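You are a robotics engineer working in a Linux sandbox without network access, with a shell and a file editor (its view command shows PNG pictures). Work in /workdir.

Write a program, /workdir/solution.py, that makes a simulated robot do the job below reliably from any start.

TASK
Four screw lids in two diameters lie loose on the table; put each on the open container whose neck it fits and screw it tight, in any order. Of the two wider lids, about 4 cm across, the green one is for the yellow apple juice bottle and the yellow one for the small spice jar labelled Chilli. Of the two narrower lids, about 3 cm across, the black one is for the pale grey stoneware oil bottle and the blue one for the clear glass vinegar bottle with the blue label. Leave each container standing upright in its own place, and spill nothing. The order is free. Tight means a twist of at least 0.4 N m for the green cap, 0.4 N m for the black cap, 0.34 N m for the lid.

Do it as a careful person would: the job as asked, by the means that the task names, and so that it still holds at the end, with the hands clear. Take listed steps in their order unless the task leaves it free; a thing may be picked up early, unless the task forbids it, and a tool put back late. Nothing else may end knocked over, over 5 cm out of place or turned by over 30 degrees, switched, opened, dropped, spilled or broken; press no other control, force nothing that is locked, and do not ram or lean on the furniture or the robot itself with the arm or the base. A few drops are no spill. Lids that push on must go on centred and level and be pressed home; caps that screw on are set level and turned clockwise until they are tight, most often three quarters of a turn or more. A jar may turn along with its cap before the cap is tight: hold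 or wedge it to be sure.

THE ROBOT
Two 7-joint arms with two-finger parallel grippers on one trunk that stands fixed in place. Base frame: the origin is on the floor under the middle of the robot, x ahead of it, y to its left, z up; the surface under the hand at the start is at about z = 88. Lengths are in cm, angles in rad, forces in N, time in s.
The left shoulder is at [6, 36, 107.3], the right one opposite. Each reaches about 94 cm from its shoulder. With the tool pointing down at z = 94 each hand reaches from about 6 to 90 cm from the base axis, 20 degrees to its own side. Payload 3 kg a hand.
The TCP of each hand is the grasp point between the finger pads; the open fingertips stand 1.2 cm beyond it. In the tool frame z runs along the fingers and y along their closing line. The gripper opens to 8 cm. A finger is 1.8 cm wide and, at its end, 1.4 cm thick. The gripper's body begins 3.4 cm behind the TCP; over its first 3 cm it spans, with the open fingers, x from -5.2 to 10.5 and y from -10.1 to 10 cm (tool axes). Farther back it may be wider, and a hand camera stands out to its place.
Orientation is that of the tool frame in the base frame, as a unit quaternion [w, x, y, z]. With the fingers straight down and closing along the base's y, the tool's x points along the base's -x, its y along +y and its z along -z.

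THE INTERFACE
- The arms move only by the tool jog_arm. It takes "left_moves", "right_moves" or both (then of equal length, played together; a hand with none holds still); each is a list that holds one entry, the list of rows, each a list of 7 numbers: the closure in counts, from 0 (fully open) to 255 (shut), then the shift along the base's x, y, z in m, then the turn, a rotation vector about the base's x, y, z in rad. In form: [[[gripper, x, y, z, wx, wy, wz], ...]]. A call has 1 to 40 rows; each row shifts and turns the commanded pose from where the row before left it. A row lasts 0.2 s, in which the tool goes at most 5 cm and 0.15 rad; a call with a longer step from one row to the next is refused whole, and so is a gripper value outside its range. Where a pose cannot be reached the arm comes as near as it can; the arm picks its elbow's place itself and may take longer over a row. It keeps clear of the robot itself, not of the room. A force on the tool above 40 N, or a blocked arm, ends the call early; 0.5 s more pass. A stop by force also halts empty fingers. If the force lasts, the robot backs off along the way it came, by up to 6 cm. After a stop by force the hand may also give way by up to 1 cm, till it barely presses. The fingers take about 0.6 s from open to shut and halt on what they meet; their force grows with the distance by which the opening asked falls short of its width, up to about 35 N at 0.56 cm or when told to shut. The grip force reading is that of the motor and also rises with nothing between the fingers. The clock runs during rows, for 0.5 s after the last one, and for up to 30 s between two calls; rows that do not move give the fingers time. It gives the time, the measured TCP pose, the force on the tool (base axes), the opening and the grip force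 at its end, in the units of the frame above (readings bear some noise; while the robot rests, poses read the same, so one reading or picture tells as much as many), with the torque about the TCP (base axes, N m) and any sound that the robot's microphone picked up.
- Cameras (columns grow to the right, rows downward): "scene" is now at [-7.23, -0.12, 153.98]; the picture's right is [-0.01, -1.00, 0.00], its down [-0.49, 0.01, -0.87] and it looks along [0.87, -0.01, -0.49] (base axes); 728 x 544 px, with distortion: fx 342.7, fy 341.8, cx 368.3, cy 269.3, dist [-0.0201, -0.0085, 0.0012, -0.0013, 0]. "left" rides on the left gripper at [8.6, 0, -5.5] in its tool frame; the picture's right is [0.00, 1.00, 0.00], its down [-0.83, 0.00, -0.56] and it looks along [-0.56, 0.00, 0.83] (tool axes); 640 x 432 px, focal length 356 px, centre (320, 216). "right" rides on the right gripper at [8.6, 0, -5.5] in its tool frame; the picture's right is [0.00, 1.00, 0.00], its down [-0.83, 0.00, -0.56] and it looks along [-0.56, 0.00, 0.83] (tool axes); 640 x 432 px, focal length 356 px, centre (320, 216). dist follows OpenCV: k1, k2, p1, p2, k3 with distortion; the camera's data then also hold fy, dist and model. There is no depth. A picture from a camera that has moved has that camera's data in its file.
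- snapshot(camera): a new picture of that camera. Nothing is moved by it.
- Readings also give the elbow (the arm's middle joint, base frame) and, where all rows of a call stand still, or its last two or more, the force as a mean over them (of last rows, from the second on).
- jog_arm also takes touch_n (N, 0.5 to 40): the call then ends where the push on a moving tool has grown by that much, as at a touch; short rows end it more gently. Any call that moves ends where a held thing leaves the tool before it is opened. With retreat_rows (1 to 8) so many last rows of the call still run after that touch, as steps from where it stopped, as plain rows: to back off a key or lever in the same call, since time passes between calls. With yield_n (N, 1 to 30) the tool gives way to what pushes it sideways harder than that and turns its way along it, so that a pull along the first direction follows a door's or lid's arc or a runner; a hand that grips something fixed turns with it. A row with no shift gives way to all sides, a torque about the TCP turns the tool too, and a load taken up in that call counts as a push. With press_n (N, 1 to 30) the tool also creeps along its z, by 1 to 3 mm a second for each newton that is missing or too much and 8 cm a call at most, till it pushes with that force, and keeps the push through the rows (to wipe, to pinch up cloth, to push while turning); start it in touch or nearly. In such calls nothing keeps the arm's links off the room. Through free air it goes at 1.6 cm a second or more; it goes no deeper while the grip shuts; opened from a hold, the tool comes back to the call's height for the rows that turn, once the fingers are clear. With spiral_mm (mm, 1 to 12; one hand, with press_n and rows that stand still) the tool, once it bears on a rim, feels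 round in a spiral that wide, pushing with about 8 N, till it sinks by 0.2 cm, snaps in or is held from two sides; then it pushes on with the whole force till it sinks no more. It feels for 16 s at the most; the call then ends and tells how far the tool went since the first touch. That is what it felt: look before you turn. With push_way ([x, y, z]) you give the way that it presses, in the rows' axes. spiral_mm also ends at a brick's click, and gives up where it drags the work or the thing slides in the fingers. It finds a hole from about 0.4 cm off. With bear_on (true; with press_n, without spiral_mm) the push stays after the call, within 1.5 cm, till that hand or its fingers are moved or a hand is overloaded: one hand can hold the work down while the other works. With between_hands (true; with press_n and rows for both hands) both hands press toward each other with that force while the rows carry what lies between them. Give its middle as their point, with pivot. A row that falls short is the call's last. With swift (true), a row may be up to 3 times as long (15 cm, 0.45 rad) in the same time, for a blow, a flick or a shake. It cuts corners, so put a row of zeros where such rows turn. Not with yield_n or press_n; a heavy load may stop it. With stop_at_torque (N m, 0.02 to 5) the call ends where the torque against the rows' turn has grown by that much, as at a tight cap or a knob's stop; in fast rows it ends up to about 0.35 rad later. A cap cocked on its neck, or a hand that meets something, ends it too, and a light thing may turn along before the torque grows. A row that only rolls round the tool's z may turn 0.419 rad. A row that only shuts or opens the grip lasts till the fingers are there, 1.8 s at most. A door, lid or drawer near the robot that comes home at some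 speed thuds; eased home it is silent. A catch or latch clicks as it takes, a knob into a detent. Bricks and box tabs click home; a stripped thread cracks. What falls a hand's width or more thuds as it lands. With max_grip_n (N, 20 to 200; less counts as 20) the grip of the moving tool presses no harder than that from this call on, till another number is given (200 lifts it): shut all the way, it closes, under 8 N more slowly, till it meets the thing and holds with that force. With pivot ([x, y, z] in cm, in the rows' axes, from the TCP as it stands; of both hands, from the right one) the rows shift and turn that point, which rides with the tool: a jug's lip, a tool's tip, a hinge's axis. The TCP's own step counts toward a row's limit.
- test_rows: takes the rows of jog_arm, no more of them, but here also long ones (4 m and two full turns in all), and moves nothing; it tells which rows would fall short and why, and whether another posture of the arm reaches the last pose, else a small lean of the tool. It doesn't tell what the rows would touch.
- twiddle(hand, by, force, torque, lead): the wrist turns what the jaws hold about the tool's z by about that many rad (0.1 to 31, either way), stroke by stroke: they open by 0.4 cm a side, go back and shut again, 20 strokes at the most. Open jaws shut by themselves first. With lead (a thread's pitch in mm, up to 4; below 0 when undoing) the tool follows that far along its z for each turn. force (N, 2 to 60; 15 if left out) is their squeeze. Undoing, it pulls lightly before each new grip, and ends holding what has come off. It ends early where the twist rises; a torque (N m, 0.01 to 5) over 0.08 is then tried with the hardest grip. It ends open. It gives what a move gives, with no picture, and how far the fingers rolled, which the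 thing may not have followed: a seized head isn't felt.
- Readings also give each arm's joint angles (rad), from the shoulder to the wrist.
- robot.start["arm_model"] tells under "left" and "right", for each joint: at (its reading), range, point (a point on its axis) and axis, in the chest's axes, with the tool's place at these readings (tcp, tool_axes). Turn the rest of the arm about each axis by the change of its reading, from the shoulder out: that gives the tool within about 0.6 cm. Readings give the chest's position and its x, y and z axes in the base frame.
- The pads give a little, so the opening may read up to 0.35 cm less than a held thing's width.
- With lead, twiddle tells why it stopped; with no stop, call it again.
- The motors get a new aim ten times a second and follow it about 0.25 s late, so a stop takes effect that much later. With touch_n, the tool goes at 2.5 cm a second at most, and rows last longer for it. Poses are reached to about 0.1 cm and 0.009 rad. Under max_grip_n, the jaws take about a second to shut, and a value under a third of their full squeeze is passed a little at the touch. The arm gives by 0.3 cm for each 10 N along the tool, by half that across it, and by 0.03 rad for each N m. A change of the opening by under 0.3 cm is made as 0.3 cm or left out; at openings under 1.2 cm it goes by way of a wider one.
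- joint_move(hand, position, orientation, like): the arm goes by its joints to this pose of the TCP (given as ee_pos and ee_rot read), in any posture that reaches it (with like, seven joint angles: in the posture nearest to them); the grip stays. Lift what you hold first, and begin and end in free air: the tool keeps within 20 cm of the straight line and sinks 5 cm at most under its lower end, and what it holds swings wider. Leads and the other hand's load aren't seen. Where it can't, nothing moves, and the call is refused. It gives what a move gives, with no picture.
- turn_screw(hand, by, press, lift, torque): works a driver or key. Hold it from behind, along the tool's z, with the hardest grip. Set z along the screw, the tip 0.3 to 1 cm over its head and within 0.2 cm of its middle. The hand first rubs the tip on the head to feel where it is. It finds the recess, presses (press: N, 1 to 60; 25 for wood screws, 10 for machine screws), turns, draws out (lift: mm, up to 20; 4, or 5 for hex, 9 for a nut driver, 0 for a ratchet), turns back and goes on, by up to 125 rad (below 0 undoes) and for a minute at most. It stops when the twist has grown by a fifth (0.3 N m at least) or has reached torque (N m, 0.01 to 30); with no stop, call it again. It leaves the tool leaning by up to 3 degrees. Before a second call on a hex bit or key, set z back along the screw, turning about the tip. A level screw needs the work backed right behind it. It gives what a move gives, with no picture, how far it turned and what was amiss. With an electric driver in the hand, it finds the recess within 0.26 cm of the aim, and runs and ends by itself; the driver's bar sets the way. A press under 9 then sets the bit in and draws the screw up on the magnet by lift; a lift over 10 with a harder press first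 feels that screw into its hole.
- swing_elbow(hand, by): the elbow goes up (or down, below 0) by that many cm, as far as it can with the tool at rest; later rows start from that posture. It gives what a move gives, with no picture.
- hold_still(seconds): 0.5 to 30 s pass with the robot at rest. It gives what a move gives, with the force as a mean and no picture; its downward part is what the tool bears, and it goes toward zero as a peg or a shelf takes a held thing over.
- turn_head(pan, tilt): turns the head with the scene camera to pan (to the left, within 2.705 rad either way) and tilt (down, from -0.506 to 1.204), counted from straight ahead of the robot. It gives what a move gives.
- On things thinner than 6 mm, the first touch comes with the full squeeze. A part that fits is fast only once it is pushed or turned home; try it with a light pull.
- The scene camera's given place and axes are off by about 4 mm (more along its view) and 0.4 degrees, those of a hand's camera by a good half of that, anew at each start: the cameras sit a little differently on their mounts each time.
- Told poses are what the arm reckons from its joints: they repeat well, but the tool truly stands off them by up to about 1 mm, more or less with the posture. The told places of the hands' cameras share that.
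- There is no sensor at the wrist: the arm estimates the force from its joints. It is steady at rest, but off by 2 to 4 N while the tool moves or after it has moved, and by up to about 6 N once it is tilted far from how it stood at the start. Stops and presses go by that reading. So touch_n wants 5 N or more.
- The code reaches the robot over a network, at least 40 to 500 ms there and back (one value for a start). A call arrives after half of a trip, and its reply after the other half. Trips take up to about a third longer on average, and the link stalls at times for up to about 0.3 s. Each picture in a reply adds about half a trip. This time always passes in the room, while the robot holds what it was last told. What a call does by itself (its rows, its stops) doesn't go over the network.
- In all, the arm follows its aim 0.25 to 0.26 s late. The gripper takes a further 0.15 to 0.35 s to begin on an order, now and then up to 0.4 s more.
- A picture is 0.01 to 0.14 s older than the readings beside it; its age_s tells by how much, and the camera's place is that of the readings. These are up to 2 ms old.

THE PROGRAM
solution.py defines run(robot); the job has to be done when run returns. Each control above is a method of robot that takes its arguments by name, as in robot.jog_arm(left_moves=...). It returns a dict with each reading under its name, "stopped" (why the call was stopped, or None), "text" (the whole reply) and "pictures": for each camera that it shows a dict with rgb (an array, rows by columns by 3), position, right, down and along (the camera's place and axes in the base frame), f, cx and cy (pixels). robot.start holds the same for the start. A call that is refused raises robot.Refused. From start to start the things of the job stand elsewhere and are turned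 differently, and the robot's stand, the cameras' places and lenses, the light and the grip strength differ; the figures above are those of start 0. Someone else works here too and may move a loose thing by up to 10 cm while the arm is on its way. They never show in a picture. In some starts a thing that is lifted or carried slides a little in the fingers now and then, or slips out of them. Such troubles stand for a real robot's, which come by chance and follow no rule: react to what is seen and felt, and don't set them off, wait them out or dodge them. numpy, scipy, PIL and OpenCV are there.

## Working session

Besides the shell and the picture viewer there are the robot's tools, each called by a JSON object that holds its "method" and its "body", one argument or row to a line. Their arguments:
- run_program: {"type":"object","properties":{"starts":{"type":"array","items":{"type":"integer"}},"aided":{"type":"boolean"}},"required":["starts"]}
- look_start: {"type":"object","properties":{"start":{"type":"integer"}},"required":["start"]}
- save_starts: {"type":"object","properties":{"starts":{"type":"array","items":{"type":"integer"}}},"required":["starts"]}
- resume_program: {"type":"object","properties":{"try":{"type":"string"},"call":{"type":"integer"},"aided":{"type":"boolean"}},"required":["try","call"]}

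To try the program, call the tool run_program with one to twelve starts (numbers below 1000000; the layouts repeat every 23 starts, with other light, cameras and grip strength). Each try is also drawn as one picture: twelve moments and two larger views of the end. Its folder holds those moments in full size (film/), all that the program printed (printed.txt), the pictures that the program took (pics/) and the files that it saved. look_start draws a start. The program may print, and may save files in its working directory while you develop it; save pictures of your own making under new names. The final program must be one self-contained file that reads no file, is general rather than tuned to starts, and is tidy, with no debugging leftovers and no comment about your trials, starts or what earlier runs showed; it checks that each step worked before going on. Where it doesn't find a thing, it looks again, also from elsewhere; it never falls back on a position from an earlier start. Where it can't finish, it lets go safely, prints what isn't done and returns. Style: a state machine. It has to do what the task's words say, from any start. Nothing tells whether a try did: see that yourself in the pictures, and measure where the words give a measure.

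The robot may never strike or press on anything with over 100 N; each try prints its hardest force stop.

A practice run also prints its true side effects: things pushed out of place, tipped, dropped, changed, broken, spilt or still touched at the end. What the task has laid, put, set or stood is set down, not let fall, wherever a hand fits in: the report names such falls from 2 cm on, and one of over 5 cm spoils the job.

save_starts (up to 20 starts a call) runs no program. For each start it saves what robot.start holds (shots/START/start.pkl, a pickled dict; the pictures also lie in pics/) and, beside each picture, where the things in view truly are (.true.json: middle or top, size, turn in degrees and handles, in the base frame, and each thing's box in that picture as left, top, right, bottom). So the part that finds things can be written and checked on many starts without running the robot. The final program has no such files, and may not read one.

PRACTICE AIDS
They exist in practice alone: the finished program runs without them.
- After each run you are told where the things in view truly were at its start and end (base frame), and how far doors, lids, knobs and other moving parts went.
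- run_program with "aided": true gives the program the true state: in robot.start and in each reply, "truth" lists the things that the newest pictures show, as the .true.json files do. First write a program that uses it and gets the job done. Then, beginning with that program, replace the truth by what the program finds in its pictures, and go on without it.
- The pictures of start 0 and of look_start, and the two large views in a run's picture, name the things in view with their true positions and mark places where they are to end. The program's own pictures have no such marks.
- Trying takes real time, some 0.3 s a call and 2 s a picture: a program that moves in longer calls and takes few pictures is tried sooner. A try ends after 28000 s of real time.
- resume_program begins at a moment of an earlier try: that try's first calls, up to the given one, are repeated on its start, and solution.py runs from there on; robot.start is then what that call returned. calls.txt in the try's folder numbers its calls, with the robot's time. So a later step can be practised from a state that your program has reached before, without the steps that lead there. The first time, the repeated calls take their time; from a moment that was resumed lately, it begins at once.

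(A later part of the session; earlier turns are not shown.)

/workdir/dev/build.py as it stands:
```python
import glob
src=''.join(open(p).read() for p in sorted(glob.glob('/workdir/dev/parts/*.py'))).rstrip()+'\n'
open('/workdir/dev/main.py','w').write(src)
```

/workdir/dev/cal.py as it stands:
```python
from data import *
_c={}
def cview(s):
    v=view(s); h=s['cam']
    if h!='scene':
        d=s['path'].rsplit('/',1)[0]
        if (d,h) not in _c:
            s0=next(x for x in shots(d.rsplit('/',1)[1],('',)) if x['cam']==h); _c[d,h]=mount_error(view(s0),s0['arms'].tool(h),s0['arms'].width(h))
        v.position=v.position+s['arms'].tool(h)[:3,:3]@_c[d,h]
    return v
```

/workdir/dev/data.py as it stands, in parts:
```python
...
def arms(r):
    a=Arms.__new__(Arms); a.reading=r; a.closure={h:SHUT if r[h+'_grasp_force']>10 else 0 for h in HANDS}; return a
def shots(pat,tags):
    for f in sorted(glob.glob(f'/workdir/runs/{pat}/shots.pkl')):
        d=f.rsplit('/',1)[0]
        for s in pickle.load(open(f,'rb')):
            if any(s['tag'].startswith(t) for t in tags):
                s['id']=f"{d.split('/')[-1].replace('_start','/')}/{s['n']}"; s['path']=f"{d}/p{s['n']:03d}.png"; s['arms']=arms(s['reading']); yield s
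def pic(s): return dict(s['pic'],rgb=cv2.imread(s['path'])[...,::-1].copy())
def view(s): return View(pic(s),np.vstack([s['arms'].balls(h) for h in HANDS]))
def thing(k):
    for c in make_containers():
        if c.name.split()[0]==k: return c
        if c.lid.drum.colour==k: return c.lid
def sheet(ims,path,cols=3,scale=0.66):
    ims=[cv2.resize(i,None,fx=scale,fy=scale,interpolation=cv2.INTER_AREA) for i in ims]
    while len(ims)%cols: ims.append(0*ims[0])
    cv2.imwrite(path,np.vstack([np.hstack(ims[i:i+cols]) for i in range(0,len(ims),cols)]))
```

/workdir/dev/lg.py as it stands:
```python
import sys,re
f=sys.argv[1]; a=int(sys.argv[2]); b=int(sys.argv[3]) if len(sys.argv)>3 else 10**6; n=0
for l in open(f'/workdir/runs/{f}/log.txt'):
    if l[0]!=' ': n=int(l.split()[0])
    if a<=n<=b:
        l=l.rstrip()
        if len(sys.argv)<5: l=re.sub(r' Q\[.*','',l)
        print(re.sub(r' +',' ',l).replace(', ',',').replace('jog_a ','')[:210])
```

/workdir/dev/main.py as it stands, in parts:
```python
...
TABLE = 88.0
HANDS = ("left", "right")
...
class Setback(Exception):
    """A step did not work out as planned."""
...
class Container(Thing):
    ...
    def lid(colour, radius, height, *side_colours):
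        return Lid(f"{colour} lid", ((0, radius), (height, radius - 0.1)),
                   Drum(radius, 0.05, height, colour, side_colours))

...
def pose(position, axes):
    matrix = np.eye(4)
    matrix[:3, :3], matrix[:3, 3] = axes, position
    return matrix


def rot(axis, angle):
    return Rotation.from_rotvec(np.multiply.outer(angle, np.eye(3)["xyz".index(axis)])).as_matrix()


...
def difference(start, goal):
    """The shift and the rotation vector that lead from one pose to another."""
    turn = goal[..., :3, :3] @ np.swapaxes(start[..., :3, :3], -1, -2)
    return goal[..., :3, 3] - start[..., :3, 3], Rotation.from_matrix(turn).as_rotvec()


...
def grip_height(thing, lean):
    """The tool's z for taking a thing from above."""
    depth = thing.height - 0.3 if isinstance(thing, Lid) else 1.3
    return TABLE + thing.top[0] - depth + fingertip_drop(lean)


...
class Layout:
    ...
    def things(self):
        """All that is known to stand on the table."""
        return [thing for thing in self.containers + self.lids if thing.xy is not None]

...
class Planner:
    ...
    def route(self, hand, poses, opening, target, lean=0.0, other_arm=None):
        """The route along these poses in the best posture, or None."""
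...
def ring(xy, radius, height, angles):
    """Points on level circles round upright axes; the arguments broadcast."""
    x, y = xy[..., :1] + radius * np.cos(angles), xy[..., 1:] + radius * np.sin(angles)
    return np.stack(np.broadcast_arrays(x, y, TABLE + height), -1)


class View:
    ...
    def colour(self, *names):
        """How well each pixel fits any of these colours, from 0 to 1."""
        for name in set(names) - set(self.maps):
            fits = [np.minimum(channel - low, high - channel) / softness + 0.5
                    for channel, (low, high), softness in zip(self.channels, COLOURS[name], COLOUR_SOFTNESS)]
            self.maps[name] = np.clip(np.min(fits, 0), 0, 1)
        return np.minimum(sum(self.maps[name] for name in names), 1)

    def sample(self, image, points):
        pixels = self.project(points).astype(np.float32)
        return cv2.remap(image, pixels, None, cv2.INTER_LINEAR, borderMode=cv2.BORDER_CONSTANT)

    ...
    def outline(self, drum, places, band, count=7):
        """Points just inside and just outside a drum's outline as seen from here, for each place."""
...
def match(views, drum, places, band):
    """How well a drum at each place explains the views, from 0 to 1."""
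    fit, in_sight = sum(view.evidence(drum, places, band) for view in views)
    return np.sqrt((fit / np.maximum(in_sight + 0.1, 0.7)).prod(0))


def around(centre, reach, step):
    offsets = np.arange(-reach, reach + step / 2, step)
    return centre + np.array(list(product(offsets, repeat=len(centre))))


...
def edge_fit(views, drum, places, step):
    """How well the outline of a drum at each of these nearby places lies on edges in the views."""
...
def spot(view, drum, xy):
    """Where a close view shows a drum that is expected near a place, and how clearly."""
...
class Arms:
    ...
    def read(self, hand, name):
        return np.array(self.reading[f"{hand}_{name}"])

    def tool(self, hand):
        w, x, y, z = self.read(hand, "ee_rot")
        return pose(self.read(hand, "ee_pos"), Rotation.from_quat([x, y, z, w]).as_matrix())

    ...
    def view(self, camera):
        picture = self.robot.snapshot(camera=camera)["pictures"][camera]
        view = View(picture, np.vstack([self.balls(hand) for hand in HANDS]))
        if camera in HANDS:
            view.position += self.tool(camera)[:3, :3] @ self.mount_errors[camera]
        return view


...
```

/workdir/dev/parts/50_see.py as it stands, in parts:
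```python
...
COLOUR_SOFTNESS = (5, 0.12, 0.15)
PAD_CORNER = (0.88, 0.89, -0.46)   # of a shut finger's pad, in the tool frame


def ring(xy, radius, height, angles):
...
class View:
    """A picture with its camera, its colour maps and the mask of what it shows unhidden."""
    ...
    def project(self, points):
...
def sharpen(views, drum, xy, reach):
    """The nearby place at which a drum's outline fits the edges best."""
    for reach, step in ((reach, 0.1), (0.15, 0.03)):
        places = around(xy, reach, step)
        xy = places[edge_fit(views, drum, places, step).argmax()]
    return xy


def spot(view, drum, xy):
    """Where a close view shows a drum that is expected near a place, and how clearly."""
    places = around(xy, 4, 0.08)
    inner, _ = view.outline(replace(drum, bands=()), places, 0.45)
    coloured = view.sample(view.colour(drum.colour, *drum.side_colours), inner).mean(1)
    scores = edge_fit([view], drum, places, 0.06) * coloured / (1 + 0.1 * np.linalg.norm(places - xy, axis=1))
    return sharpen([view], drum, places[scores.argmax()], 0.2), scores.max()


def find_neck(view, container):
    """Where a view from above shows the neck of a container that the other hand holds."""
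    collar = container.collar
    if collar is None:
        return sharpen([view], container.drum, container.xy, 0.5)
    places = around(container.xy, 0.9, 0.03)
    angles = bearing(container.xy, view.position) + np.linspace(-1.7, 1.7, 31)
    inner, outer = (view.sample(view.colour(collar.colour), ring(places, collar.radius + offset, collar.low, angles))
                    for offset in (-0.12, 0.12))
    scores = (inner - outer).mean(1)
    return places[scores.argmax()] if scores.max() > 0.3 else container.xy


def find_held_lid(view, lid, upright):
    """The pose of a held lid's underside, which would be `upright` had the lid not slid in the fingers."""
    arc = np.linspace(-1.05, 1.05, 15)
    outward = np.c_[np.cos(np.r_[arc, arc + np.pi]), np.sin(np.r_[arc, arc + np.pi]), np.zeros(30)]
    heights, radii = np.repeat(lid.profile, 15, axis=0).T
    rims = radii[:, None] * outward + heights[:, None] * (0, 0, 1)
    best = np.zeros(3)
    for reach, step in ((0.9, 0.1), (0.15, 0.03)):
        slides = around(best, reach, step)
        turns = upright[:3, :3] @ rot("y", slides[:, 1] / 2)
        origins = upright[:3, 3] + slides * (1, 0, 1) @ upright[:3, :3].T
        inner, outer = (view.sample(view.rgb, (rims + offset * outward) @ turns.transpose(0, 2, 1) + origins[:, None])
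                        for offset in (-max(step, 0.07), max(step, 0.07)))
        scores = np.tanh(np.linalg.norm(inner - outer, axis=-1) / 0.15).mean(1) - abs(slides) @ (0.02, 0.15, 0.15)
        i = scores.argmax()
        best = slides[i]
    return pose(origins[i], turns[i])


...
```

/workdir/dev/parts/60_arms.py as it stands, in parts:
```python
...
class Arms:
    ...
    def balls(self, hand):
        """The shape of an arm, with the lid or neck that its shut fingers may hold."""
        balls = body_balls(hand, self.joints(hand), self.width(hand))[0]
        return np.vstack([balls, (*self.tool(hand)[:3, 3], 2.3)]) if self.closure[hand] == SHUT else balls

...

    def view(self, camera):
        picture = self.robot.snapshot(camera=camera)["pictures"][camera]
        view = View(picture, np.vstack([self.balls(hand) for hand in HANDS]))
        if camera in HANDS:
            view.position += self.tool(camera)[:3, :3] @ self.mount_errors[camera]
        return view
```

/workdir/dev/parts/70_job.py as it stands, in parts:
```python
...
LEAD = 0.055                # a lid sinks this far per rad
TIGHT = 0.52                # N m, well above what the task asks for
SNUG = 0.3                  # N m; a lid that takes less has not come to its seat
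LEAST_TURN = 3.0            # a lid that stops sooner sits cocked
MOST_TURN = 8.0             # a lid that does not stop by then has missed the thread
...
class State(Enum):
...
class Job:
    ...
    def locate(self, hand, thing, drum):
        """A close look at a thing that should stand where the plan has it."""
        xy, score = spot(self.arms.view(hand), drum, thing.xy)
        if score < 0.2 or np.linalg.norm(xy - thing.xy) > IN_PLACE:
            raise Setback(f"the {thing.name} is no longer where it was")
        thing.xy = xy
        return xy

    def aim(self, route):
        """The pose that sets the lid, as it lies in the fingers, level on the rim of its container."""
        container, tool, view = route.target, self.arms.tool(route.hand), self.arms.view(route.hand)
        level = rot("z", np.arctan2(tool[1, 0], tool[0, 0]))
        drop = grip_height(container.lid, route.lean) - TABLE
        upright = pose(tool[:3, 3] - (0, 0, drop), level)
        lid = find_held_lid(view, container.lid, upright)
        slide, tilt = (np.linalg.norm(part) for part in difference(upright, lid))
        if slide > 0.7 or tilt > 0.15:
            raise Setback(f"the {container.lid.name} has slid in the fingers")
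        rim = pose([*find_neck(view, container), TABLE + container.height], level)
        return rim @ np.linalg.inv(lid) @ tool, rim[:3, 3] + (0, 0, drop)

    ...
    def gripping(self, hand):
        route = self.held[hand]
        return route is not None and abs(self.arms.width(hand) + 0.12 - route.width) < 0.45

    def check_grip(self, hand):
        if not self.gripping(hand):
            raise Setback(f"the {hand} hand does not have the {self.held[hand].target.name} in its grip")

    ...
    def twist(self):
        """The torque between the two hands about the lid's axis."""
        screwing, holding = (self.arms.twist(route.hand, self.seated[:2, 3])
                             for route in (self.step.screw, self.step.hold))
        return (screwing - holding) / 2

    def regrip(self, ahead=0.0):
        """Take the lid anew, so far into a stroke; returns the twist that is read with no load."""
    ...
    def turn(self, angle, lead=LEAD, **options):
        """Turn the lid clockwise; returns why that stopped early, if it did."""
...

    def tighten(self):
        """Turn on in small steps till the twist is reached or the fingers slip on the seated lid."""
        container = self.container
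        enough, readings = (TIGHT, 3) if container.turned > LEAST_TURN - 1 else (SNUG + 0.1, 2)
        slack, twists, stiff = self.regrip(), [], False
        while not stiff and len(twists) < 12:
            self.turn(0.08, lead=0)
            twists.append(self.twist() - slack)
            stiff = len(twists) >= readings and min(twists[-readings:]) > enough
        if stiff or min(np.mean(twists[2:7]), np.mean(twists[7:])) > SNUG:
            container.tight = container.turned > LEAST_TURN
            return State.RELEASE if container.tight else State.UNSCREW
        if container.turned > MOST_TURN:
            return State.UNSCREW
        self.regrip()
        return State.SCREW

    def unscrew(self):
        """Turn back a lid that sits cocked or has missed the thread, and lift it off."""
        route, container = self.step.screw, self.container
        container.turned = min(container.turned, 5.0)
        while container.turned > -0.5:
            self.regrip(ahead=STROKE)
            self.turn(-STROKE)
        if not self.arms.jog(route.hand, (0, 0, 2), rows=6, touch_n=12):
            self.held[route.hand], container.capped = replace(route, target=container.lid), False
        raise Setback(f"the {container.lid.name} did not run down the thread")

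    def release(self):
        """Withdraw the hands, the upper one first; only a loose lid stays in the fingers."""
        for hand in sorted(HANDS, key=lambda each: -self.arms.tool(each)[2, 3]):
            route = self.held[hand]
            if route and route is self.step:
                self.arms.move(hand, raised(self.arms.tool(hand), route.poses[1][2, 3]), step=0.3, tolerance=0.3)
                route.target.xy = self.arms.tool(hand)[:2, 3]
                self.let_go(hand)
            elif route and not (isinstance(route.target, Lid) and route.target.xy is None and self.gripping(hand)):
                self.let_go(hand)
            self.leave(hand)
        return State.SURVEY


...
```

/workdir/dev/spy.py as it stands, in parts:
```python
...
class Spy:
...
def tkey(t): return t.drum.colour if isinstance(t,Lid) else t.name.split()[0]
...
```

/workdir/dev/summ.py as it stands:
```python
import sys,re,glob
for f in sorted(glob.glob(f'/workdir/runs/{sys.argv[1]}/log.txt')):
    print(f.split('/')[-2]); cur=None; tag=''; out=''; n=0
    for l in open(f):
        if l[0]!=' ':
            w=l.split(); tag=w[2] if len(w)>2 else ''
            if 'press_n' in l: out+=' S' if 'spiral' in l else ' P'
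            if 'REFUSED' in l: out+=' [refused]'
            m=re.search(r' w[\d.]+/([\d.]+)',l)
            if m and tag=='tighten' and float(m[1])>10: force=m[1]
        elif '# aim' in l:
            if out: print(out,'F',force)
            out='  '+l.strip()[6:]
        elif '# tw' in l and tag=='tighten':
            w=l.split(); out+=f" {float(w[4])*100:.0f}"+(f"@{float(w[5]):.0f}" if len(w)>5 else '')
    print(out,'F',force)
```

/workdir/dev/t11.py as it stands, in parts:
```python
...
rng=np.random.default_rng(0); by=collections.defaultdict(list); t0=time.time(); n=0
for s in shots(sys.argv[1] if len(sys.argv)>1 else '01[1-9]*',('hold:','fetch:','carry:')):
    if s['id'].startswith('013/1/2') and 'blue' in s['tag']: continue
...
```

```bash
cd /workdir/dev; export OMP_NUM_THREADS=1 OPENBLAS_NUM_THREADS=1; cat > t23.py <<'E'
from cal import *
import collections,time
rng=np.random.default_rng(0); by=collections.defaultdict(list)
for s in shots('01[1-9]*',('hold:','fetch:','carry:')):
    if s['id'].startswith('013/1/2') and 'blue' in s['tag']: continue
    k=s['tag'].split(':')[1]; t=thing(k); v=cview(s); tr=np.array(s['truth'][k]['centre'][:2]); g=s['tag'][0]
    if isinstance(t,Container) and s['truth'][t.lid.drum.colour]['centre'][2]>95 and g=='c': t.drum=t.crown; g='C'
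    if g=='c' and isinstance(t,Lid): g='f'
    D=t.drum; P=np.vstack([around(tr,4,0.1),around(tr,10,0.25)]); P=P[np.linalg.norm(P-v.position[:2],axis=1)>D.radius+1] if g=='h' else P
    d=np.linalg.norm(P-tr,axis=1)
    E=np.concatenate([edge_fit([v],D,P[:6561],.06),edge_fit([v],D,P[6561:],.06)])
    inner,outer=v.outline(replace(D,bands=()),P,0.45); body=v.colour(D.colour,*D.side_colours)
    side=v.sample(body,inner).mean(1)
    top=np.concatenate([ring(P,sh*D.radius,D.high,np.arange(c)*2*np.pi/c) for sh,c in((0.25,3),(0.65,7))],1); top=v.sample(v.colour(D.colour),top).mean(1)
    M=match([v],D,P,0.45)
    row=[]
    for S in (E*side,E*np.sqrt(side*top),E*(side+top)/2,E*M,E*side*(0.3+0.7*top),E*np.sqrt(M*side)):
        tru=S[d<0.4].max(); row+=[tru,S[(d>0.7)&(d<4)].max()/tru,S[d>5].max()]
    by[g+k].append(row)
for k,r in sorted(by.items()):
    r=np.array(r).reshape(len(r),-1,3); print(f'{k:9}{len(r):3}',' | '.join(f'{a:.2f} {b:.2f} {c:.2f}' for a,b,c in zip(r[:,:,0].min(0),r[:,:,1].max(0),r[:,:,2].max(0))))
E
python3 t23.py
```

```text
Capple     2 0.76 0.33 0.27 | 0.78 0.36 0.29 | 0.78 0.36 0.29 | 0.61 0.31 0.10 | 0.76 0.28 0.25 | 0.68 0.32 0.17
Coil       5 0.59 0.34 0.31 | 0.69 0.34 0.34 | 0.70 0.34 0.35 | 0.55 0.33 0.14 | 0.59 0.27 0.29 | 0.57 0.33 0.17
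Cspice     8 0.61 0.43 0.09 | 0.61 0.51 0.06 | 0.61 0.55 0.07 | 0.50 0.50 0.05 | 0.61 0.41 0.03 | 0.55 0.44 0.07
Cvinegar   1 0.84 0.35 0.01 | 0.84 0.34 0.00 | 0.84 0.36 0.01 | 0.75 0.30 0.00 | 0.84 0.26 0.00 | 0.79 0.29 0.00
capple     3 0.21 0.99 0.19 | 0.34 0.86 0.09 | 0.38 0.83 0.11 | 0.30 0.84 0.04 | 0.19 0.92 0.07 | 0.25 0.89 0.09
coil       4 0.70 0.60 0.19 | 0.76 0.57 0.14 | 0.76 0.57 0.15 | 0.67 0.51 0.08 | 0.70 0.55 0.11 | 0.70 0.55 0.12
cspice     7 0.16 1.51 0.14 | 0.23 0.89 0.05 | 0.25 0.88 0.07 | 0.20 0.84 0.02 | 0.13 0.87 0.04 | 0.17 0.86 0.04
cvinegar   1 0.24 1.03 0.26 | 0.32 0.86 0.24 | 0.35 0.82 0.24 | 0.29 0.83 0.14 | 0.22 0.89 0.18 | 0.26 0.92 0.18
fblack    26 0.46 0.37 0.11 | 0.47 0.36 0.06 | 0.47 0.36 0.06 | 0.41 0.29 0.03 | 0.43 0.27 0.04 | 0.43 0.33 0.03
fblue     23 0.41 0.47 0.23 | 0.42 0.55 0.28 | 0.42 0.56 0.29 | 0.39 0.54 0.15 | 0.41 0.45 0.23 | 0.40 0.49 0.19
fgreen    26 0.31 0.71 0.10 | 0.32 0.69 0.11 | 0.32 0.68 0.11 | 0.29 0.57 0.05 | 0.31 0.61 0.06 | 0.30 0.64 0.07
fyellow   21 0.38 0.60 0.08 | 0.43 0.55 0.10 | 0.43 0.56 0.10 | 0.38 0.55 0.05 | 0.38 0.47 0.08 | 0.38 0.51 0.06
happle    23 0.32 0.74 0.28 | 0.30 0.67 0.17 | 0.31 0.66 0.19 | 0.20 0.71 0.10 | 0.22 0.70 0.15 | 0.28 0.64 0.16
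hoil      24 0.39 0.76 0.36 | 0.43 0.73 0.38 | 0.43 0.73 0.38 | 0.30 0.64 0.19 | 0.39 0.76 0.36 | 0.35 0.67 0.26
hspice    21 0.25 0.89 0.26 | 0.28 0.95 0.12 | 0.28 1.00 0.14 | 0.25 0.97 0.06 | 0.19 1.09 0.09 | 0.25 0.89 0.10
hvinegar  21 0.27 1.04 0.39 | 0.36 0.96 0.33 | 0.38 0.95 0.33 | 0.24 0.97 0.15 | 0.27 1.04 0.31 | 0.26 0.98 0.23
```

```bash
cd /workdir/dev; export OMP_NUM_THREADS=1 OPENBLAS_NUM_THREADS=1; python3 - <<'E'
p='parts/50_see.py'; s=open(p).read()
a=s.index('    inner, _ = view.outline(replace(drum, bands=()), places, 0.45)'); b=s.index('    return sharpen([view], drum, places[scores.argmax()], 0.2)')
s=s[:a]+'''    scores = edge_fit([view], drum, places, 0.06) * match([view], drum, places, 0.45)
    scores /= 1 + 0.1 * np.linalg.norm(places - xy, axis=1)
'''+s[b:]
s=s.replace("rims = radii[:, None] * outward","rims = (radii[:, None] - np.repeat(SHR, 15)[:, None]) * outward").replace("def find_held_lid","SHR=(0,0)\ndef find_held_lid")
open(p,'w').write(s)
p='parts/70_job.py'; s=open(p).read()
s=s.replace("if score < 0.2 or","if score < 0.14 or")
open(p,'w').write(s)
E
python3 build.py; python3 t11.py '01[1-9]*' | grep -v ' err' ; cat > t24.py <<'E'
from cal import *
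import collections
S=[]
for s in shots('01[5-9]*',('seat:',)):
    k=s['tag'].split(':')[1]; t=thing(k); v=cview(s); T=s['arms'].tool(s['cam']); lean=0.26 if np.arcsin(-T[2,0])>0.13 else 0
    up=pose(T[:3,3]-(0,0,grip_height(t.lid,lean)-TABLE),rot('z',np.arctan2(T[1,0],T[0,0]))); S.append((k,t,v,up,s['truth'][t.lid.drum.colour]))
for main.SHR in ((0,0),(.03,.03),(.06,.06),(.0,.08),(.08,0),(.1,.1)):
    by=collections.defaultdict(list)
    for k,t,v,up,lt in S:
        P=find_held_lid(v,t.lid,up); e=up[:3,:3].T@(P[:3,3]+P[:3,2]*t.lid.height/2-lt['centre']); by[k].append([e[0],e[2],np.degrees(np.linalg.norm(difference(up,P)[1]))-lt['tilt']])
    print(main.SHR,*(f'{k[:3]} {np.mean(r,0)} {np.std(r,0)}' for k,r in sorted(by.items())))
E
python3 t24.py
```

```text
017/102/212 carry:vinegar [0.39 0.18]
017/106/106 fetch:yellow [-0.33 -0.12]
017/107/150 hold:spice [-0.36  0.02]
0.47488888877409474
(0, 0) app [-0.13 -0.04 -0.06] [0.08 0.05 0.68] oil [-0.11 -0.07  0.31] [0.11 0.07 1.07] spi [-0.13 -0.07 -0.22] [0.13 0.08 1.23] vin [-0.19 -0.13  0.93] [0.07 0.07 1.29]
(0.03, 0.03) app [-0.07 -0.01 -0.06] [0.06 0.04 0.45] oil [-0.02 -0.02  0.08] [0.11 0.06 0.87] spi [-0.06 -0.04 -0.38] [0.1  0.07 1.08] vin [-0.11 -0.08  0.74] [0.07 0.05 1.06]
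(0.06, 0.06) app [ 0.02  0.04 -0.06] [0.07 0.05 0.56] oil [ 0.04 -0.   -0.03] [0.11 0.08 0.58] spi [ 0.01 -0.01 -0.15] [0.13 0.09 1.27] vin [-0.05 -0.05  0.14] [0.05 0.05 0.85]
(0.0, 0.08) app [-0.11  0.01  0.06] [0.06 0.05 0.75] oil [-0.05 -0.03  0.08] [0.11 0.07 0.71] spi [-0.09 -0.03 -0.31] [0.12 0.08 1.08] vin [-0.14 -0.07  0.52] [0.05 0.06 0.88]
(0.08, 0) app [ 0.02  0.01 -0.01] [0.06 0.05 0.41] oil [ 0.04 -0.02  0.03] [0.12 0.07 0.94] spi [ 0.01 -0.03 -0.11] [0.11 0.07 0.84] vin [-0.07 -0.09  0.42] [0.06 0.05 1.01]
(0.1, 0.1) app [ 0.13  0.1  -0.01] [0.08 0.07 0.52] oil [0.12 0.04 0.15] [0.13 0.08 0.84] spi [ 0.1   0.02 -0.31] [0.12 0.08 1.07] vin [ 0.04 -0.01 -0.18] [0.04 0.06 0.49]
```

```bash
cd /workdir/dev; export OMP_NUM_THREADS=1 OPENBLAS_NUM_THREADS=1; python3 - <<'E'
p='parts/50_see.py'; s=open(p).read()
s=s.replace("SHR=(0,0)\n","").replace("(radii[:, None] - np.repeat(SHR, 15)[:, None]) * outward","(radii[:, None] - EDGE_ROUNDING) * outward")
s=s.replace("PAD_CORNER = (0.88, 0.89, -0.46)   # of a shut finger's pad, in the tool frame\n","PAD_CORNER = (0.88, 0.89, -0.46)   # of a shut finger's pad, in the tool frame\nEDGE_ROUNDING = 0.06               # a lid's outline lies this far within its size\n")
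open(p,'w').write(s)
E
python3 build.py; cat > t25.py <<'E'
from cal import *
ims=[]
for s in list(shots('017*',('seat:spice',)))[:6]:
    t=thing('spice'); v=cview(s); tr=np.array(s['truth']['spice']['centre'][:2])
    im=cv2.imread(s['path']); im=(im*(0.7+0.3*v.clear[...,None])).astype(np.uint8)
    for D in (t.drum,t.drum.neck):
        i,o=v.outline(D,tr[None],0.0,15)
        for p in v.project(i[0]): cv2.circle(im,tuple(int(x) for x in p),1,(0,255,0),-1)
    ims.append(im[:,130:510])
sheet(ims,'/workdir/out/a.png',3,1)
E
python3 t25.py
```

```text
(no output)
```

View /workdir/out/a.png

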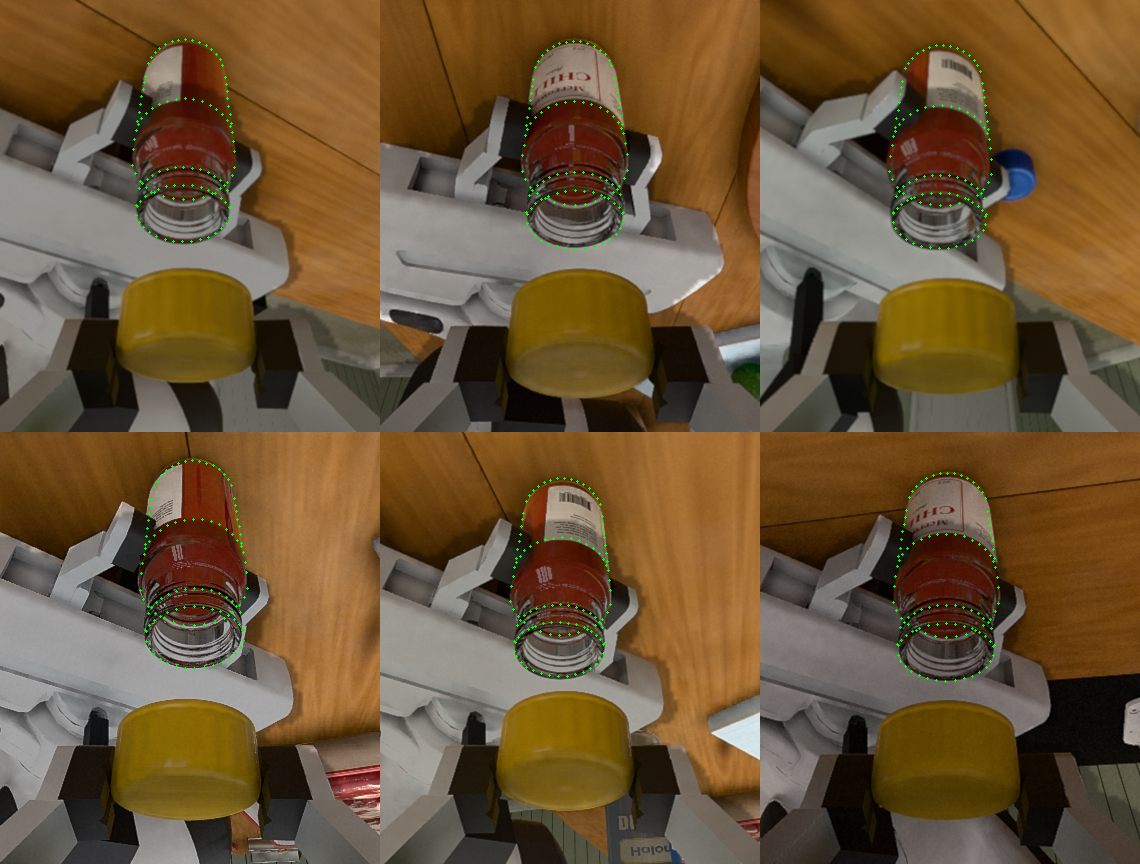

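```bash
cd /workdir/dev; export OMP_NUM_THREADS=1 OPENBLAS_NUM_THREADS=1; python3 - <<'E'
p='parts/50_see.py'; s=open(p).read()
s=s.replace('''    if collar is None:
        return sharpen''','''    if collar is None:
        view.clear[:] = 1       # the holding hand lies behind the jar and hides none of it
        return sharpen''')
open(p,'w').write(s)
E
python3 build.py; python3 t17.py; cat > t26.py <<'E'
import glob,re,numpy as np
# moves of things that lie on the table, and lid tilts
for f in sorted(glob.glob('/workdir/runs/*/log.txt')):
    last={}; cur=''
    for l in open(f):
        if l[0]!=' ': cur=l; continue
        m=re.match(r'\s+(\w+) \[([-\d.]+), ([-\d.]+), ([-\d.]+)\] tilt ([\d.]+)',l)
        if not m: continue
        p=np.array([float(x) for x in m.groups()[1:4]]); k=m[1]
        if k in last and abs(p[2]-last[k][2])<0.15 and np.linalg.norm(p-last[k])>1.5 and (p[2]<89.1 or k in('oil','apple','vinegar','spice')) and 'g255' not in cur: print(f.split('/')[-2],k,last[k],p,cur[:60].strip())
        last[k]=p
E
python3 t26.py
```

```text
neck2 lid3 diff2 plain3 tilt
oil 16 [-0.03 -0.01 -0.04 -0.   -0.    0.01 -0.01 -0.03 -0.    0.02 -0.03] 
    sd [0.08 0.05 0.11 0.04 0.08 0.11 0.07 0.09 0.04 0.11 0.58]
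app 17 [-0.06 -0.03 -0.02 -0.02  0.04 -0.05 -0.01 -0.01 -0.02 -0.01 -0.06] 
    sd [0.1  0.05 0.07 0.04 0.05 0.09 0.04 0.09 0.04 0.06 0.56]
spi 16 [ 0.03 -0.   -0.01 -0.   -0.01  0.05  0.   -0.09 -0.    0.09 -0.15] 
    sd [0.09 0.06 0.13 0.05 0.09 0.13 0.05 0.1  0.05 0.15 1.27]
vin 17 [-0.02 -0.    0.05  0.01 -0.05 -0.07 -0.02 -0.06  0.01  0.02  0.14] 
    sd [0.07 0.05 0.05 0.03 0.05 0.09 0.05 0.05 0.03 0.12 0.85]
```

```bash
cd /workdir/dev; cat > t26.py <<'E'
import glob,re,sys,numpy as np
n=0
for f in sorted(glob.glob(f'/workdir/runs/{sys.argv[1]}/log.txt')):
    last={}; cur=''; n+=1
    for l in open(f):
        if l[0]!=' ': cur=l; continue
        m=re.match(r'\s+(\w+) \[([-\d.]+), ([-\d.]+), ([-\d.]+)\] tilt ([\d.]+)',l)
        if not m: continue
        p=np.array([float(x) for x in m.groups()[1:4]]); k=m[1]; big=k in('oil','apple','vinegar','spice'); rest={'oil':98.6,'apple':97.9,'vinegar':99.6,'spice':93.0}.get(k,88.85)
        if k in last and abs(p[2]-rest)<0.15 and abs(last[k][2]-rest)<0.15 and np.linalg.norm(p-last[k])>1.5: print(f.split('/')[-2],k,last[k],p,cur[:60].strip())
        if k not in last and not big and p[2]<89 and abs(p[:2]-p[:2].round()).max()>0.05: print(f.split('/')[-2],k,'off grid',p)
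        if big and float(m[5])>2.5: print(f.split('/')[-2],k,'tilt',m[5],cur[:60].strip())
        last[k]=p
print(n)
E
python3 t26.py '*' | tail -20
```

```text
25
```

```bash
cd /workdir/dev; python3 - <<'E'
p='parts/70_job.py'; s=open(p).read()
a=s.index('    def tighten(self):'); b=s.index('    def unscrew(self):')
s=s[:a]+'''    def tighten(self):
        """Turn on in small steps till the twist is reached or the fingers slip on the seated lid."""
        container = self.container
        slack, twists = self.regrip(), []
        for _ in range(12):
            self.turn(0.08, lead=0)
            twists.append(self.twist() - slack)
            if any(len(twists) >= steps and np.mean(twists[-steps:]) > twist for steps, twist in TIGHT):
                container.tight = container.turned > LEAST_TURN
                return State.RELEASE if container.tight else State.UNSCREW
        return State.UNSCREW if container.turned > MOST_TURN else State.TIGHTEN

'''+s[b:]
s=s.replace('''        return State.UNSCREW if container.turned > MOST_TURN else State.TIGHTEN
''','''        if container.turned > MOST_TURN:
            return State.UNSCREW
        self.regrip()
        return State.SCREW
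''')
s=s.replace('''TIGHT = 0.52                # N m, well above what the task asks for
SNUG = 0.3                  # N m; a lid that takes less has not come to its seat
''','''TIGHT = ((4, 0.5), (7, 0.38))   # so many last steps with this mean twist (N m) leave a lid tight
''')
s=s.replace("            if route and route is self.step:\n","            if route is self.step and self.gripping(hand):\n")
open(p,'w').write(s)
E
python3 build.py; cat > fault.py <<'E'
exec(open('/workdir/dev/aided2_sol.py').read())
class Faulty(Watched):
    done=set()
    def once(self,k):
        if k in self.done: return False
        self.done.add(k); return True
    def aim(self,route):
        on,grip=super().aim(route); k=tkey(route.target)
        a={'oil':0.12,'vinegar':0.22}.get(k)
        if a and self.once(k):
            c=pose([*grip[:2],TABLE+route.target.height],np.eye(3)); R=pose([0,0,0],Rotation.from_rotvec(a*on[:3,1]).as_matrix()); on=c@R@np.linalg.inv(c)@on; self.tilt=R[:3,:3]; print('tilted',k)
        if k=='spice' and self.once(k):
            self.arms.grip(route.hand,route.opening); print('dropped'); self.check_grip(route.hand)
        return on,grip
    def screw(self):
        if tkey(self.container)=='apple' and self.container.turned>2 and self.once('apple'): raise Setback('injected')
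        return super().screw()
def run(robot): Faulty(Spy(robot)).run()
E
cp fault.py ../solution.py
```

```text
(no output)
```

{"method": "run_program", "body": {
  "starts": [103,109],
  "aided": true
}}

```text
start 103: the program ran to its end; ended at 1006 s after 509 calls; force stops 0; side effects: none; picture: runs/018_start103/film.png
truly, at the start (base frame, cm): apple juice bottle middle [44.3, 39.6, 97.9], turned 101.0 degrees; stoneware oil bottle middle [55.8, 17.3, 98.6], turned 137.0 degrees; condiment bottle middle [52.4, -3.6, 99.6], turned 10.0 degrees; spice jar middle [51.6, -22.1, 93.0], turned -49.0 degrees; lid middle [45.0, -13.0, 88.9], turned -90.0 degrees; lid middle [45.0, 1.0, 88.9], turned -90.0 degrees; green cap middle [45.0, 30.0, 88.8], turned -90.0 degrees; black cap middle [45.0, 15.0, 88.8], turned -90.0 degrees
truly, at the end (base frame, cm): apple juice bottle middle [44.2, 39.8, 97.9], turned 101.0 degrees; stoneware oil bottle middle [55.7, 17.3, 98.6], turned 138.0 degrees; condiment bottle middle [52.1, -3.0, 99.6], turned 6.0 degrees; spice jar middle [51.3, -20.9, 93.0], turned -60.0 degrees; green cap middle [44.2, 39.8, 107.5], turned 23.0 degrees; black cap middle [55.7, 17.3, 108.9], turned 80.0 degrees; lid middle [51.3, -20.9, 97.7], turned 178.0 degrees; lid middle [52.1, -3.0, 110.7], turned -129.0 degrees
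tilted oil
oil 4.8 REL; SCREW: injected
tilted vinegar
vin 6.0 REL; dropped
SEAT: the left hand does not have the yellow lid in its grip
RESUME: the spice jar is no longer where it was
RESUME: the spice jar is no longer where it was
RESUME: the spice jar is no longer where it was
RESUME: the spice jar is no longer where it was
HOLD: the right hand fell short
RESUME: the apple juice bottle is no longer where it was
RESUME: the apple juice bottle is no longer where it was
RESUME: the apple juice bottle is no longer where it was
Not done: the green lid is not tight on the apple juice bottle.
Not done: the yellow lid is not tight on the spice jar.

start 109: the program ran to its end; ended at 894 s after 405 calls; force stops 0; side effects: spice chilli/cap on the floor; spice chilli/cap was dropped, not set down; picture: runs/018_start109/film.png
truly, at the start (base frame, cm): apple juice bottle middle [60.2, 36.8, 97.9], turned -117.0 degrees; stoneware oil bottle middle [57.1, 17.0, 98.6], turned -92.0 degrees; condiment bottle middle [57.8, -26.0, 99.6], turned -33.0 degrees; spice jar middle [57.4, 0.6, 93.0], turned 147.0 degrees; green cap middle [50.0, 25.0, 88.8], turned -90.0 degrees; lid middle [50.0, -18.0, 88.9], turned -90.0 degrees; lid middle [50.0, -4.0, 88.9], turned -90.0 degrees
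truly, at the end (base frame, cm): apple juice bottle middle [60.3, 36.8, 97.9], turned -116.0 degrees; stoneware oil bottle middle [57.2, 17.0, 98.6], turned -96.0 degrees; condiment bottle middle [57.8, -25.9, 99.6], turned -36.0 degrees; spice jar middle [57.4, 0.6, 93.0], turned 148.0 degrees; lid middle [57.8, -25.9, 110.7], turned 137.0 degrees; green cap middle [60.3, 36.8, 107.4], turned -106.0 degrees; black cap middle [57.2, 17.0, 108.9], turned 42.0 degrees
tilted oil
oil 5.9 REL; SCREW: injected
tilted vinegar
vin 6.3 REL; dropped
SEAT: the right hand does not have the yellow lid in its grip
app 4.6 REL; Not done: the yellow lid is not tight on the spice jar.
```

```bash
cd /workdir/dev; export OMP_NUM_THREADS=1 OPENBLAS_NUM_THREADS=1; python3 summ.py '018*' | cut -c1-200; grep -a 'snap.*resume' ../runs/018*/log.txt | cut -d/ -f3,4; cat > t21.py <<'E'
from cal import *
ids=sys.argv[1:]; ims=[]
for s in shots('0[1-9]*',('hold:','fetch:','carry:','resume:')):
    if s['id'] not in ids: continue
    k=s['tag'].split(':')[1]; t=thing(k); v=cview(s); tr=np.array(s['truth'][k]['centre'][:2])
    D=t.crown if s['tag'][0]=='r' else t.drum
    im=cv2.imread(s['path']); im=(im*(0.6+0.4*v.clear[...,None])).astype(np.uint8)
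    sh,sc=spot(v,D,tr)
    for xy,c in ((tr,(0,255,0)),(sh,(255,0,255))):
        i,o=v.outline(D,xy[None],0.0,15)
        for p in v.project(i[0]): cv2.circle(im,tuple(int(x) for x in p),1,c,-1)
    cv2.putText(im,f"{s['id']} {sc:.2f}",(5,20),0,0.6,(255,255,255),2); ims.append(im)
sheet(ims,'/workdir/out/a.png',3,0.8)
E
python3 t21.py $(grep -a 'snap.*resume' ../runs/018*/log.txt | sed -E 's/.*018_start([0-9]+).log.txt:([0-9]+).*/018\/\1\/\2/' | sed -n '1p;5p;8p'); grep -a -n -B1 -A1 'yellow \[' ../runs/018_start10[39]/log.txt | grep yellow | tail -40 | cut -d/ -f3- | cut -c1-90 | awk 'NR%2==0' | tail -14
```

```text
018_start103
  oil [-0.2   0.11 -0.05] 1 P S -28@312 -23@312 34@310 18@306 31@304 35@301 F 30.7
  apple [ 0.04  0.01 -0.04] 0 P F 30.7
  vinegar [-0.08  0.04  0.05] 0 P 20@230 15@230 44@226 70@225 86@225 80@225 [refused] [refused] F 30.3
  spice [-0.05 -0.15  0.01] 0 [refused] [refused] F 30.3
018_start109
  oil [-0.07  0.11 -0.05] 1 P 11@148 12@148 68@145 73@142 80@139 80@138 F 32.8
  apple [ 0.02 -0.   -0.13] 1 P S F 32.8
  vinegar [-0.   -0.02  0.02] 0 P 2@174 8@173 66@173 78@173 71@173 71@173 F 32.8
  spice [ 0.02 -0.07  0.03] 2 [refused] [refused] [refused] 10@23 10@23 54@19 51@16 74@13 77@9 F 33.2
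018_start103/log.txt:263 snap left resume:spice
018_start103/log.txt:288 snap left resume:spice
018_start103/log.txt:316 snap left resume:spice
018_start103/log.txt:341 snap left resume:spice
018_start103/log.txt:396 snap left resume:apple
018_start103/log.txt:420 snap left resume:apple
018_start103/log.txt:462 snap right resume:apple
018_start109/log.txt:312 snap right resume:apple
018_start103/log.txt-279-197 t422 fetch:yellow joint l   -> [36.14, 38.25, 131.86] F[-1.3,
018_start103/log.txt:294:      yellow [55.7, 16.9, 131.4] tilt 8 yaw -130.0
018_start103/log.txt:298:      yellow [51.8, -22.1, 102.2] tilt 0 yaw -164.0
018_start103/log.txt:348:      yellow [51.8, -22.3, 97.8] tilt 0 yaw -171.0
018_start103/log.txt:429:      yellow [53.8, -22.7, 97.8] tilt 1 yaw 178.0
018_start103/log.txt:616:      yellow [51.5, -21.7, 98.6] tilt 0 yaw 178.0
018_start103/log.txt:622:      yellow [51.3, -20.9, 97.7] tilt 0 yaw 178.0
018_start109/log.txt-282-200 t503 fetch:yellow jog_a r g255 n22 d[ 0.    0.   30.17] w0.00
018_start109/log.txt-284-201 t505 fetch:yellow joint r   -> [46.93, -23.08, 127.6] F[0.5, 
018_start109/log.txt-286-202 t507 fetch:yellow joint r   -> [36.17, -38.11, 131.87] F[1.5,
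018_start109/log.txt:297:      yellow [51.2, -19.6, 129.7] tilt 20 yaw -5.0
018_start109/log.txt:301:      yellow [57.3, 0.5, 102.2] tilt 2 yaw 78.0
018_start109/log.txt:311:      yellow [54.4, 4.5, 96.0] tilt 152 yaw 24.0
018_start109/log.txt:315:      yellow [48.3, 4.1, 90.2] tilt 44 yaw 114.0
```

View /workdir/out/a.png

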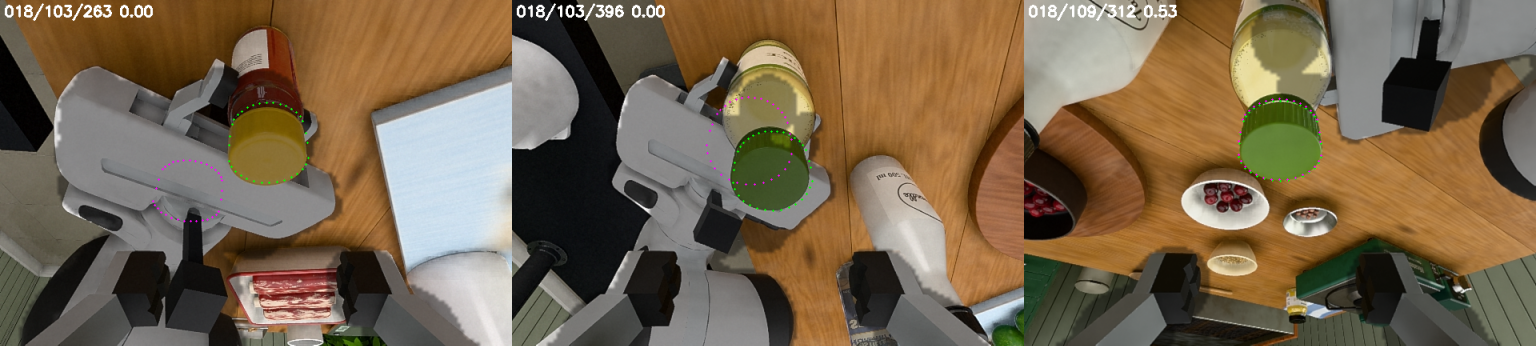

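```bash
cd /workdir/dev; python3 - <<'E'
p='parts/60_arms.py'; s=open(p).read()
a=s.index('    def view(self, camera):')
s=s[:a]+'''    def view(self, camera, hands=HANDS):
        """A new picture, in which the arms of these hands may hide things."""
        picture = self.robot.snapshot(camera=camera)["pictures"][camera]
        view = View(picture, np.vstack([self.balls(hand) for hand in hands]))
        if camera in HANDS:
            view.position += self.tool(camera)[:3, :3] @ self.mount_errors[camera]
        return view

    def close_view(self, hand):
        """A hand's view of what is right before it, where the other arm is only background."""
        return self.view(hand, [hand])


'''
open(p,'w').write(s)
p='parts/70_job.py'; s=open(p).read()
s=s.replace("spot(self.arms.view(hand), drum","spot(self.arms.close_view(hand), drum").replace("self.arms.tool(route.hand), self.arms.view(route.hand)","self.arms.tool(route.hand), self.arms.close_view(route.hand)")
open(p,'w').write(s)
p='parts/50_see.py'; s=open(p).read()
s=s.replace("        view.clear[:] = 1       # the holding hand lies behind the jar and hides none of it\n","")
open(p,'w').write(s)
s=open('data.py').read()
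s=s.replace("for h in HANDS]))","for h in (HANDS if s['tag'].startswith('survey') else [s['cam']])]))")
open('data.py','w').write(s)
E
python3 build.py; export OMP_NUM_THREADS=1 OPENBLAS_NUM_THREADS=1; python3 t17.py | grep -A1 spi; python3 lg.py 018_start103 360 374 q | cut -c1-230; grep -a REFUSED ../runs/01[78]*/log.txt | cut -d/ -f3- | cut -c1-250
```

```text
spi 18 [ 0.03 -0.   -0.02 -0.01 -0.02  0.05  0.01 -0.09 -0.01  0.1  -0.24] 
    sd [0.09 0.06 0.13 0.05 0.08 0.13 0.06 0.1  0.05 0.14 1.27]
360 t750 carry:apple l g255 n3 d[0. 0. 0.] w0.00 -> [44.21,39.6,108.2] F[-1.3,-1.0,0.5] T0.2 w3.87/30.3 Q[-0.3,-0.5,0.2,2.6,0.1,1.1,-0.1]
361 t751 carry:apple l g255 n4 d[-0.01 -0.01 0.85] w0.00 -> [44.16,39.6,108.99] F[-1.4,-0.8,-5.3] T-0.14 w3.87/30.8 Q[-0.3,-0.5,0.2,2.5,0.1,1.1,-0.1]
 apple [44.4,39.6,98.7] tilt 0 yaw 101.0
 green [44.3,39.6,108.3] tilt 0 yaw 23.0
362 t754 carry:apple l g255 n10 d[-0.16 -5.6 0.06] w0.00 -> [44.01,34.05,109.1] F[-0.6,0.3,-7.0] T0.07 w3.87/30.4 Q[-0.2,-0.6,0.3,2.5,0.1,1.1,0.0]
 apple [44.2,34.1,98.8] tilt 0 yaw 102.0
 green [44.2,34.0,108.4] tilt 0 yaw 23.0
363 t756 release l g255 n5 d[ 0. 0. -0.95] w0.00 -> [44.07,34.04,108.24] F[0.0,0.5,-3.3] T0.23 w3.87/30.7 Q[-0.2,-0.5,0.3,2.6,0.1,1.1,0.0]
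 apple [44.3,34.0,97.9] tilt 0 yaw 102.0
 green [44.2,34.0,107.5] tilt 0 yaw 23.0
364 t757 release l g64 n3 d[0. 0. 0.] w0.00 -> [44.05,34.02,108.12] F[-0.8,0.6,-1.0] T0.15 w5.98/0.1 Q[-0.2,-0.5,0.3,2.6,0.1,1.1,0.0]
365 t760 release l g64 n9 d[ 0. 0. 11.88] w0.00 -> [43.92,34.04,120.0] F[-0.8,-0.4,-2.0] T-0.02 w5.98/0.0 Q[-0.3,-0.6,0.2,2.3,0.1,1.4,0.0]
366 t761 release joint l -> [40.53,35.64,126.45] F[-0.1,-0.8,-1.2] T0.05 w5.98/0.1 Q[-0.1,-0.7,0.1,2.2,0.1,1.5,-0.3]
367 t762 release joint l -> [36.15,38.19,131.87] F[-0.7,-1.6,-1.4] T0.09 w5.98/0.1 Q[-0.0,-0.8,-0.1,2.2,0.1,1.6,-0.7]
368 snap scene survey
369 snap left survey
370 snap right survey
371 t765 hold r g0 n3 d[0. 0. 0.] w0.00 -> [36.17,-38.22,131.88] F[-1.7,-0.3,0.0] T-0.14 w8.01/0.1 Q[0.0,-0.8,-0.1,2.2,0.1,1.6,-0.7]
372 t768 hold joint r -> [54.35,-14.7,128.08] F[-2.0,-2.3,-2.0] T0.09 w8.01/0.1 Q[0.3,-0.2,0.4,1.9,-1.0,1.5,-0.9]
373 t770 hold joint r -> [36.85,32.18,122.02] F[-1.3,0.1,-2.0] T-0.38 w8.01/0.1 Q[0.6,0.5,0.9,1.7,-2.1,1.4,-1.2]
374 t772 hold r g0 n30 d[ 0.06 -0.03 -25.72] w0.01 -> [36.91,32.14,115.96] F[-2.2,-0.8,-1.2] T-0.11 w8.01/0.0 Q[0.6,0.5,0.9,1.7,-2.1,1.4,-1.1]
017_start103/log.txt:213 joint_move REFUSED it found no way there; nothing moved [ 0.63 -1.07 -0.47  2.39  1.14  0.75 -0.3 ]
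017_start106/log.txt:208 joint_move REFUSED it found no way there; nothing moved [-0.59  0.92  1.69  1.34 -0.95  1.8  -2.08]
017_start110/log.txt:254 joint_move REFUSED it found no way there; nothing moved [ 0.75 -1.1  -0.46  2.4   1.17  0.73 -0.33]
017_start110/log.txt:257 joint_move REFUSED it found no way there; nothing moved [ 0.8  -1.5  -0.    2.43  2.1   0.14  0.03]
018_start103/log.txt:199 joint_move REFUSED it found no way there; nothing moved [ 0.63 -1.08 -0.48  2.38  1.19  0.74 -0.36]
018_start103/log.txt:202 joint_move REFUSED it found no way there; nothing moved [ 0.58 -1.45 -0.02  2.4   2.14  0.16 -0.02]
018_start103/log.txt:301 joint_move REFUSED it found no way there; nothing moved [ 0.64 -1.06 -0.49  2.36  1.19  0.76 -0.36]
018_start103/log.txt:304 joint_move REFUSED it found no way there; nothing moved [ 0.58 -1.42 -0.04  2.37  2.13  0.18 -0.02]
018_start109/log.txt:295 joint_move REFUSED it found no way there; nothing moved [ 0.54 -1.12 -0.45  2.41  1.18  0.72 -0.33]
018_start109/log.txt:298 joint_move REFUSED it found no way there; nothing moved [ 0.36 -1.52  0.04  2.46  2.14  0.17  0.04]
018_start109/log.txt:299 joint_move REFUSED it found no way there; nothing moved [ 0.69 -1.25 -0.64  2.82  1.89  1.18  0.43]
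```

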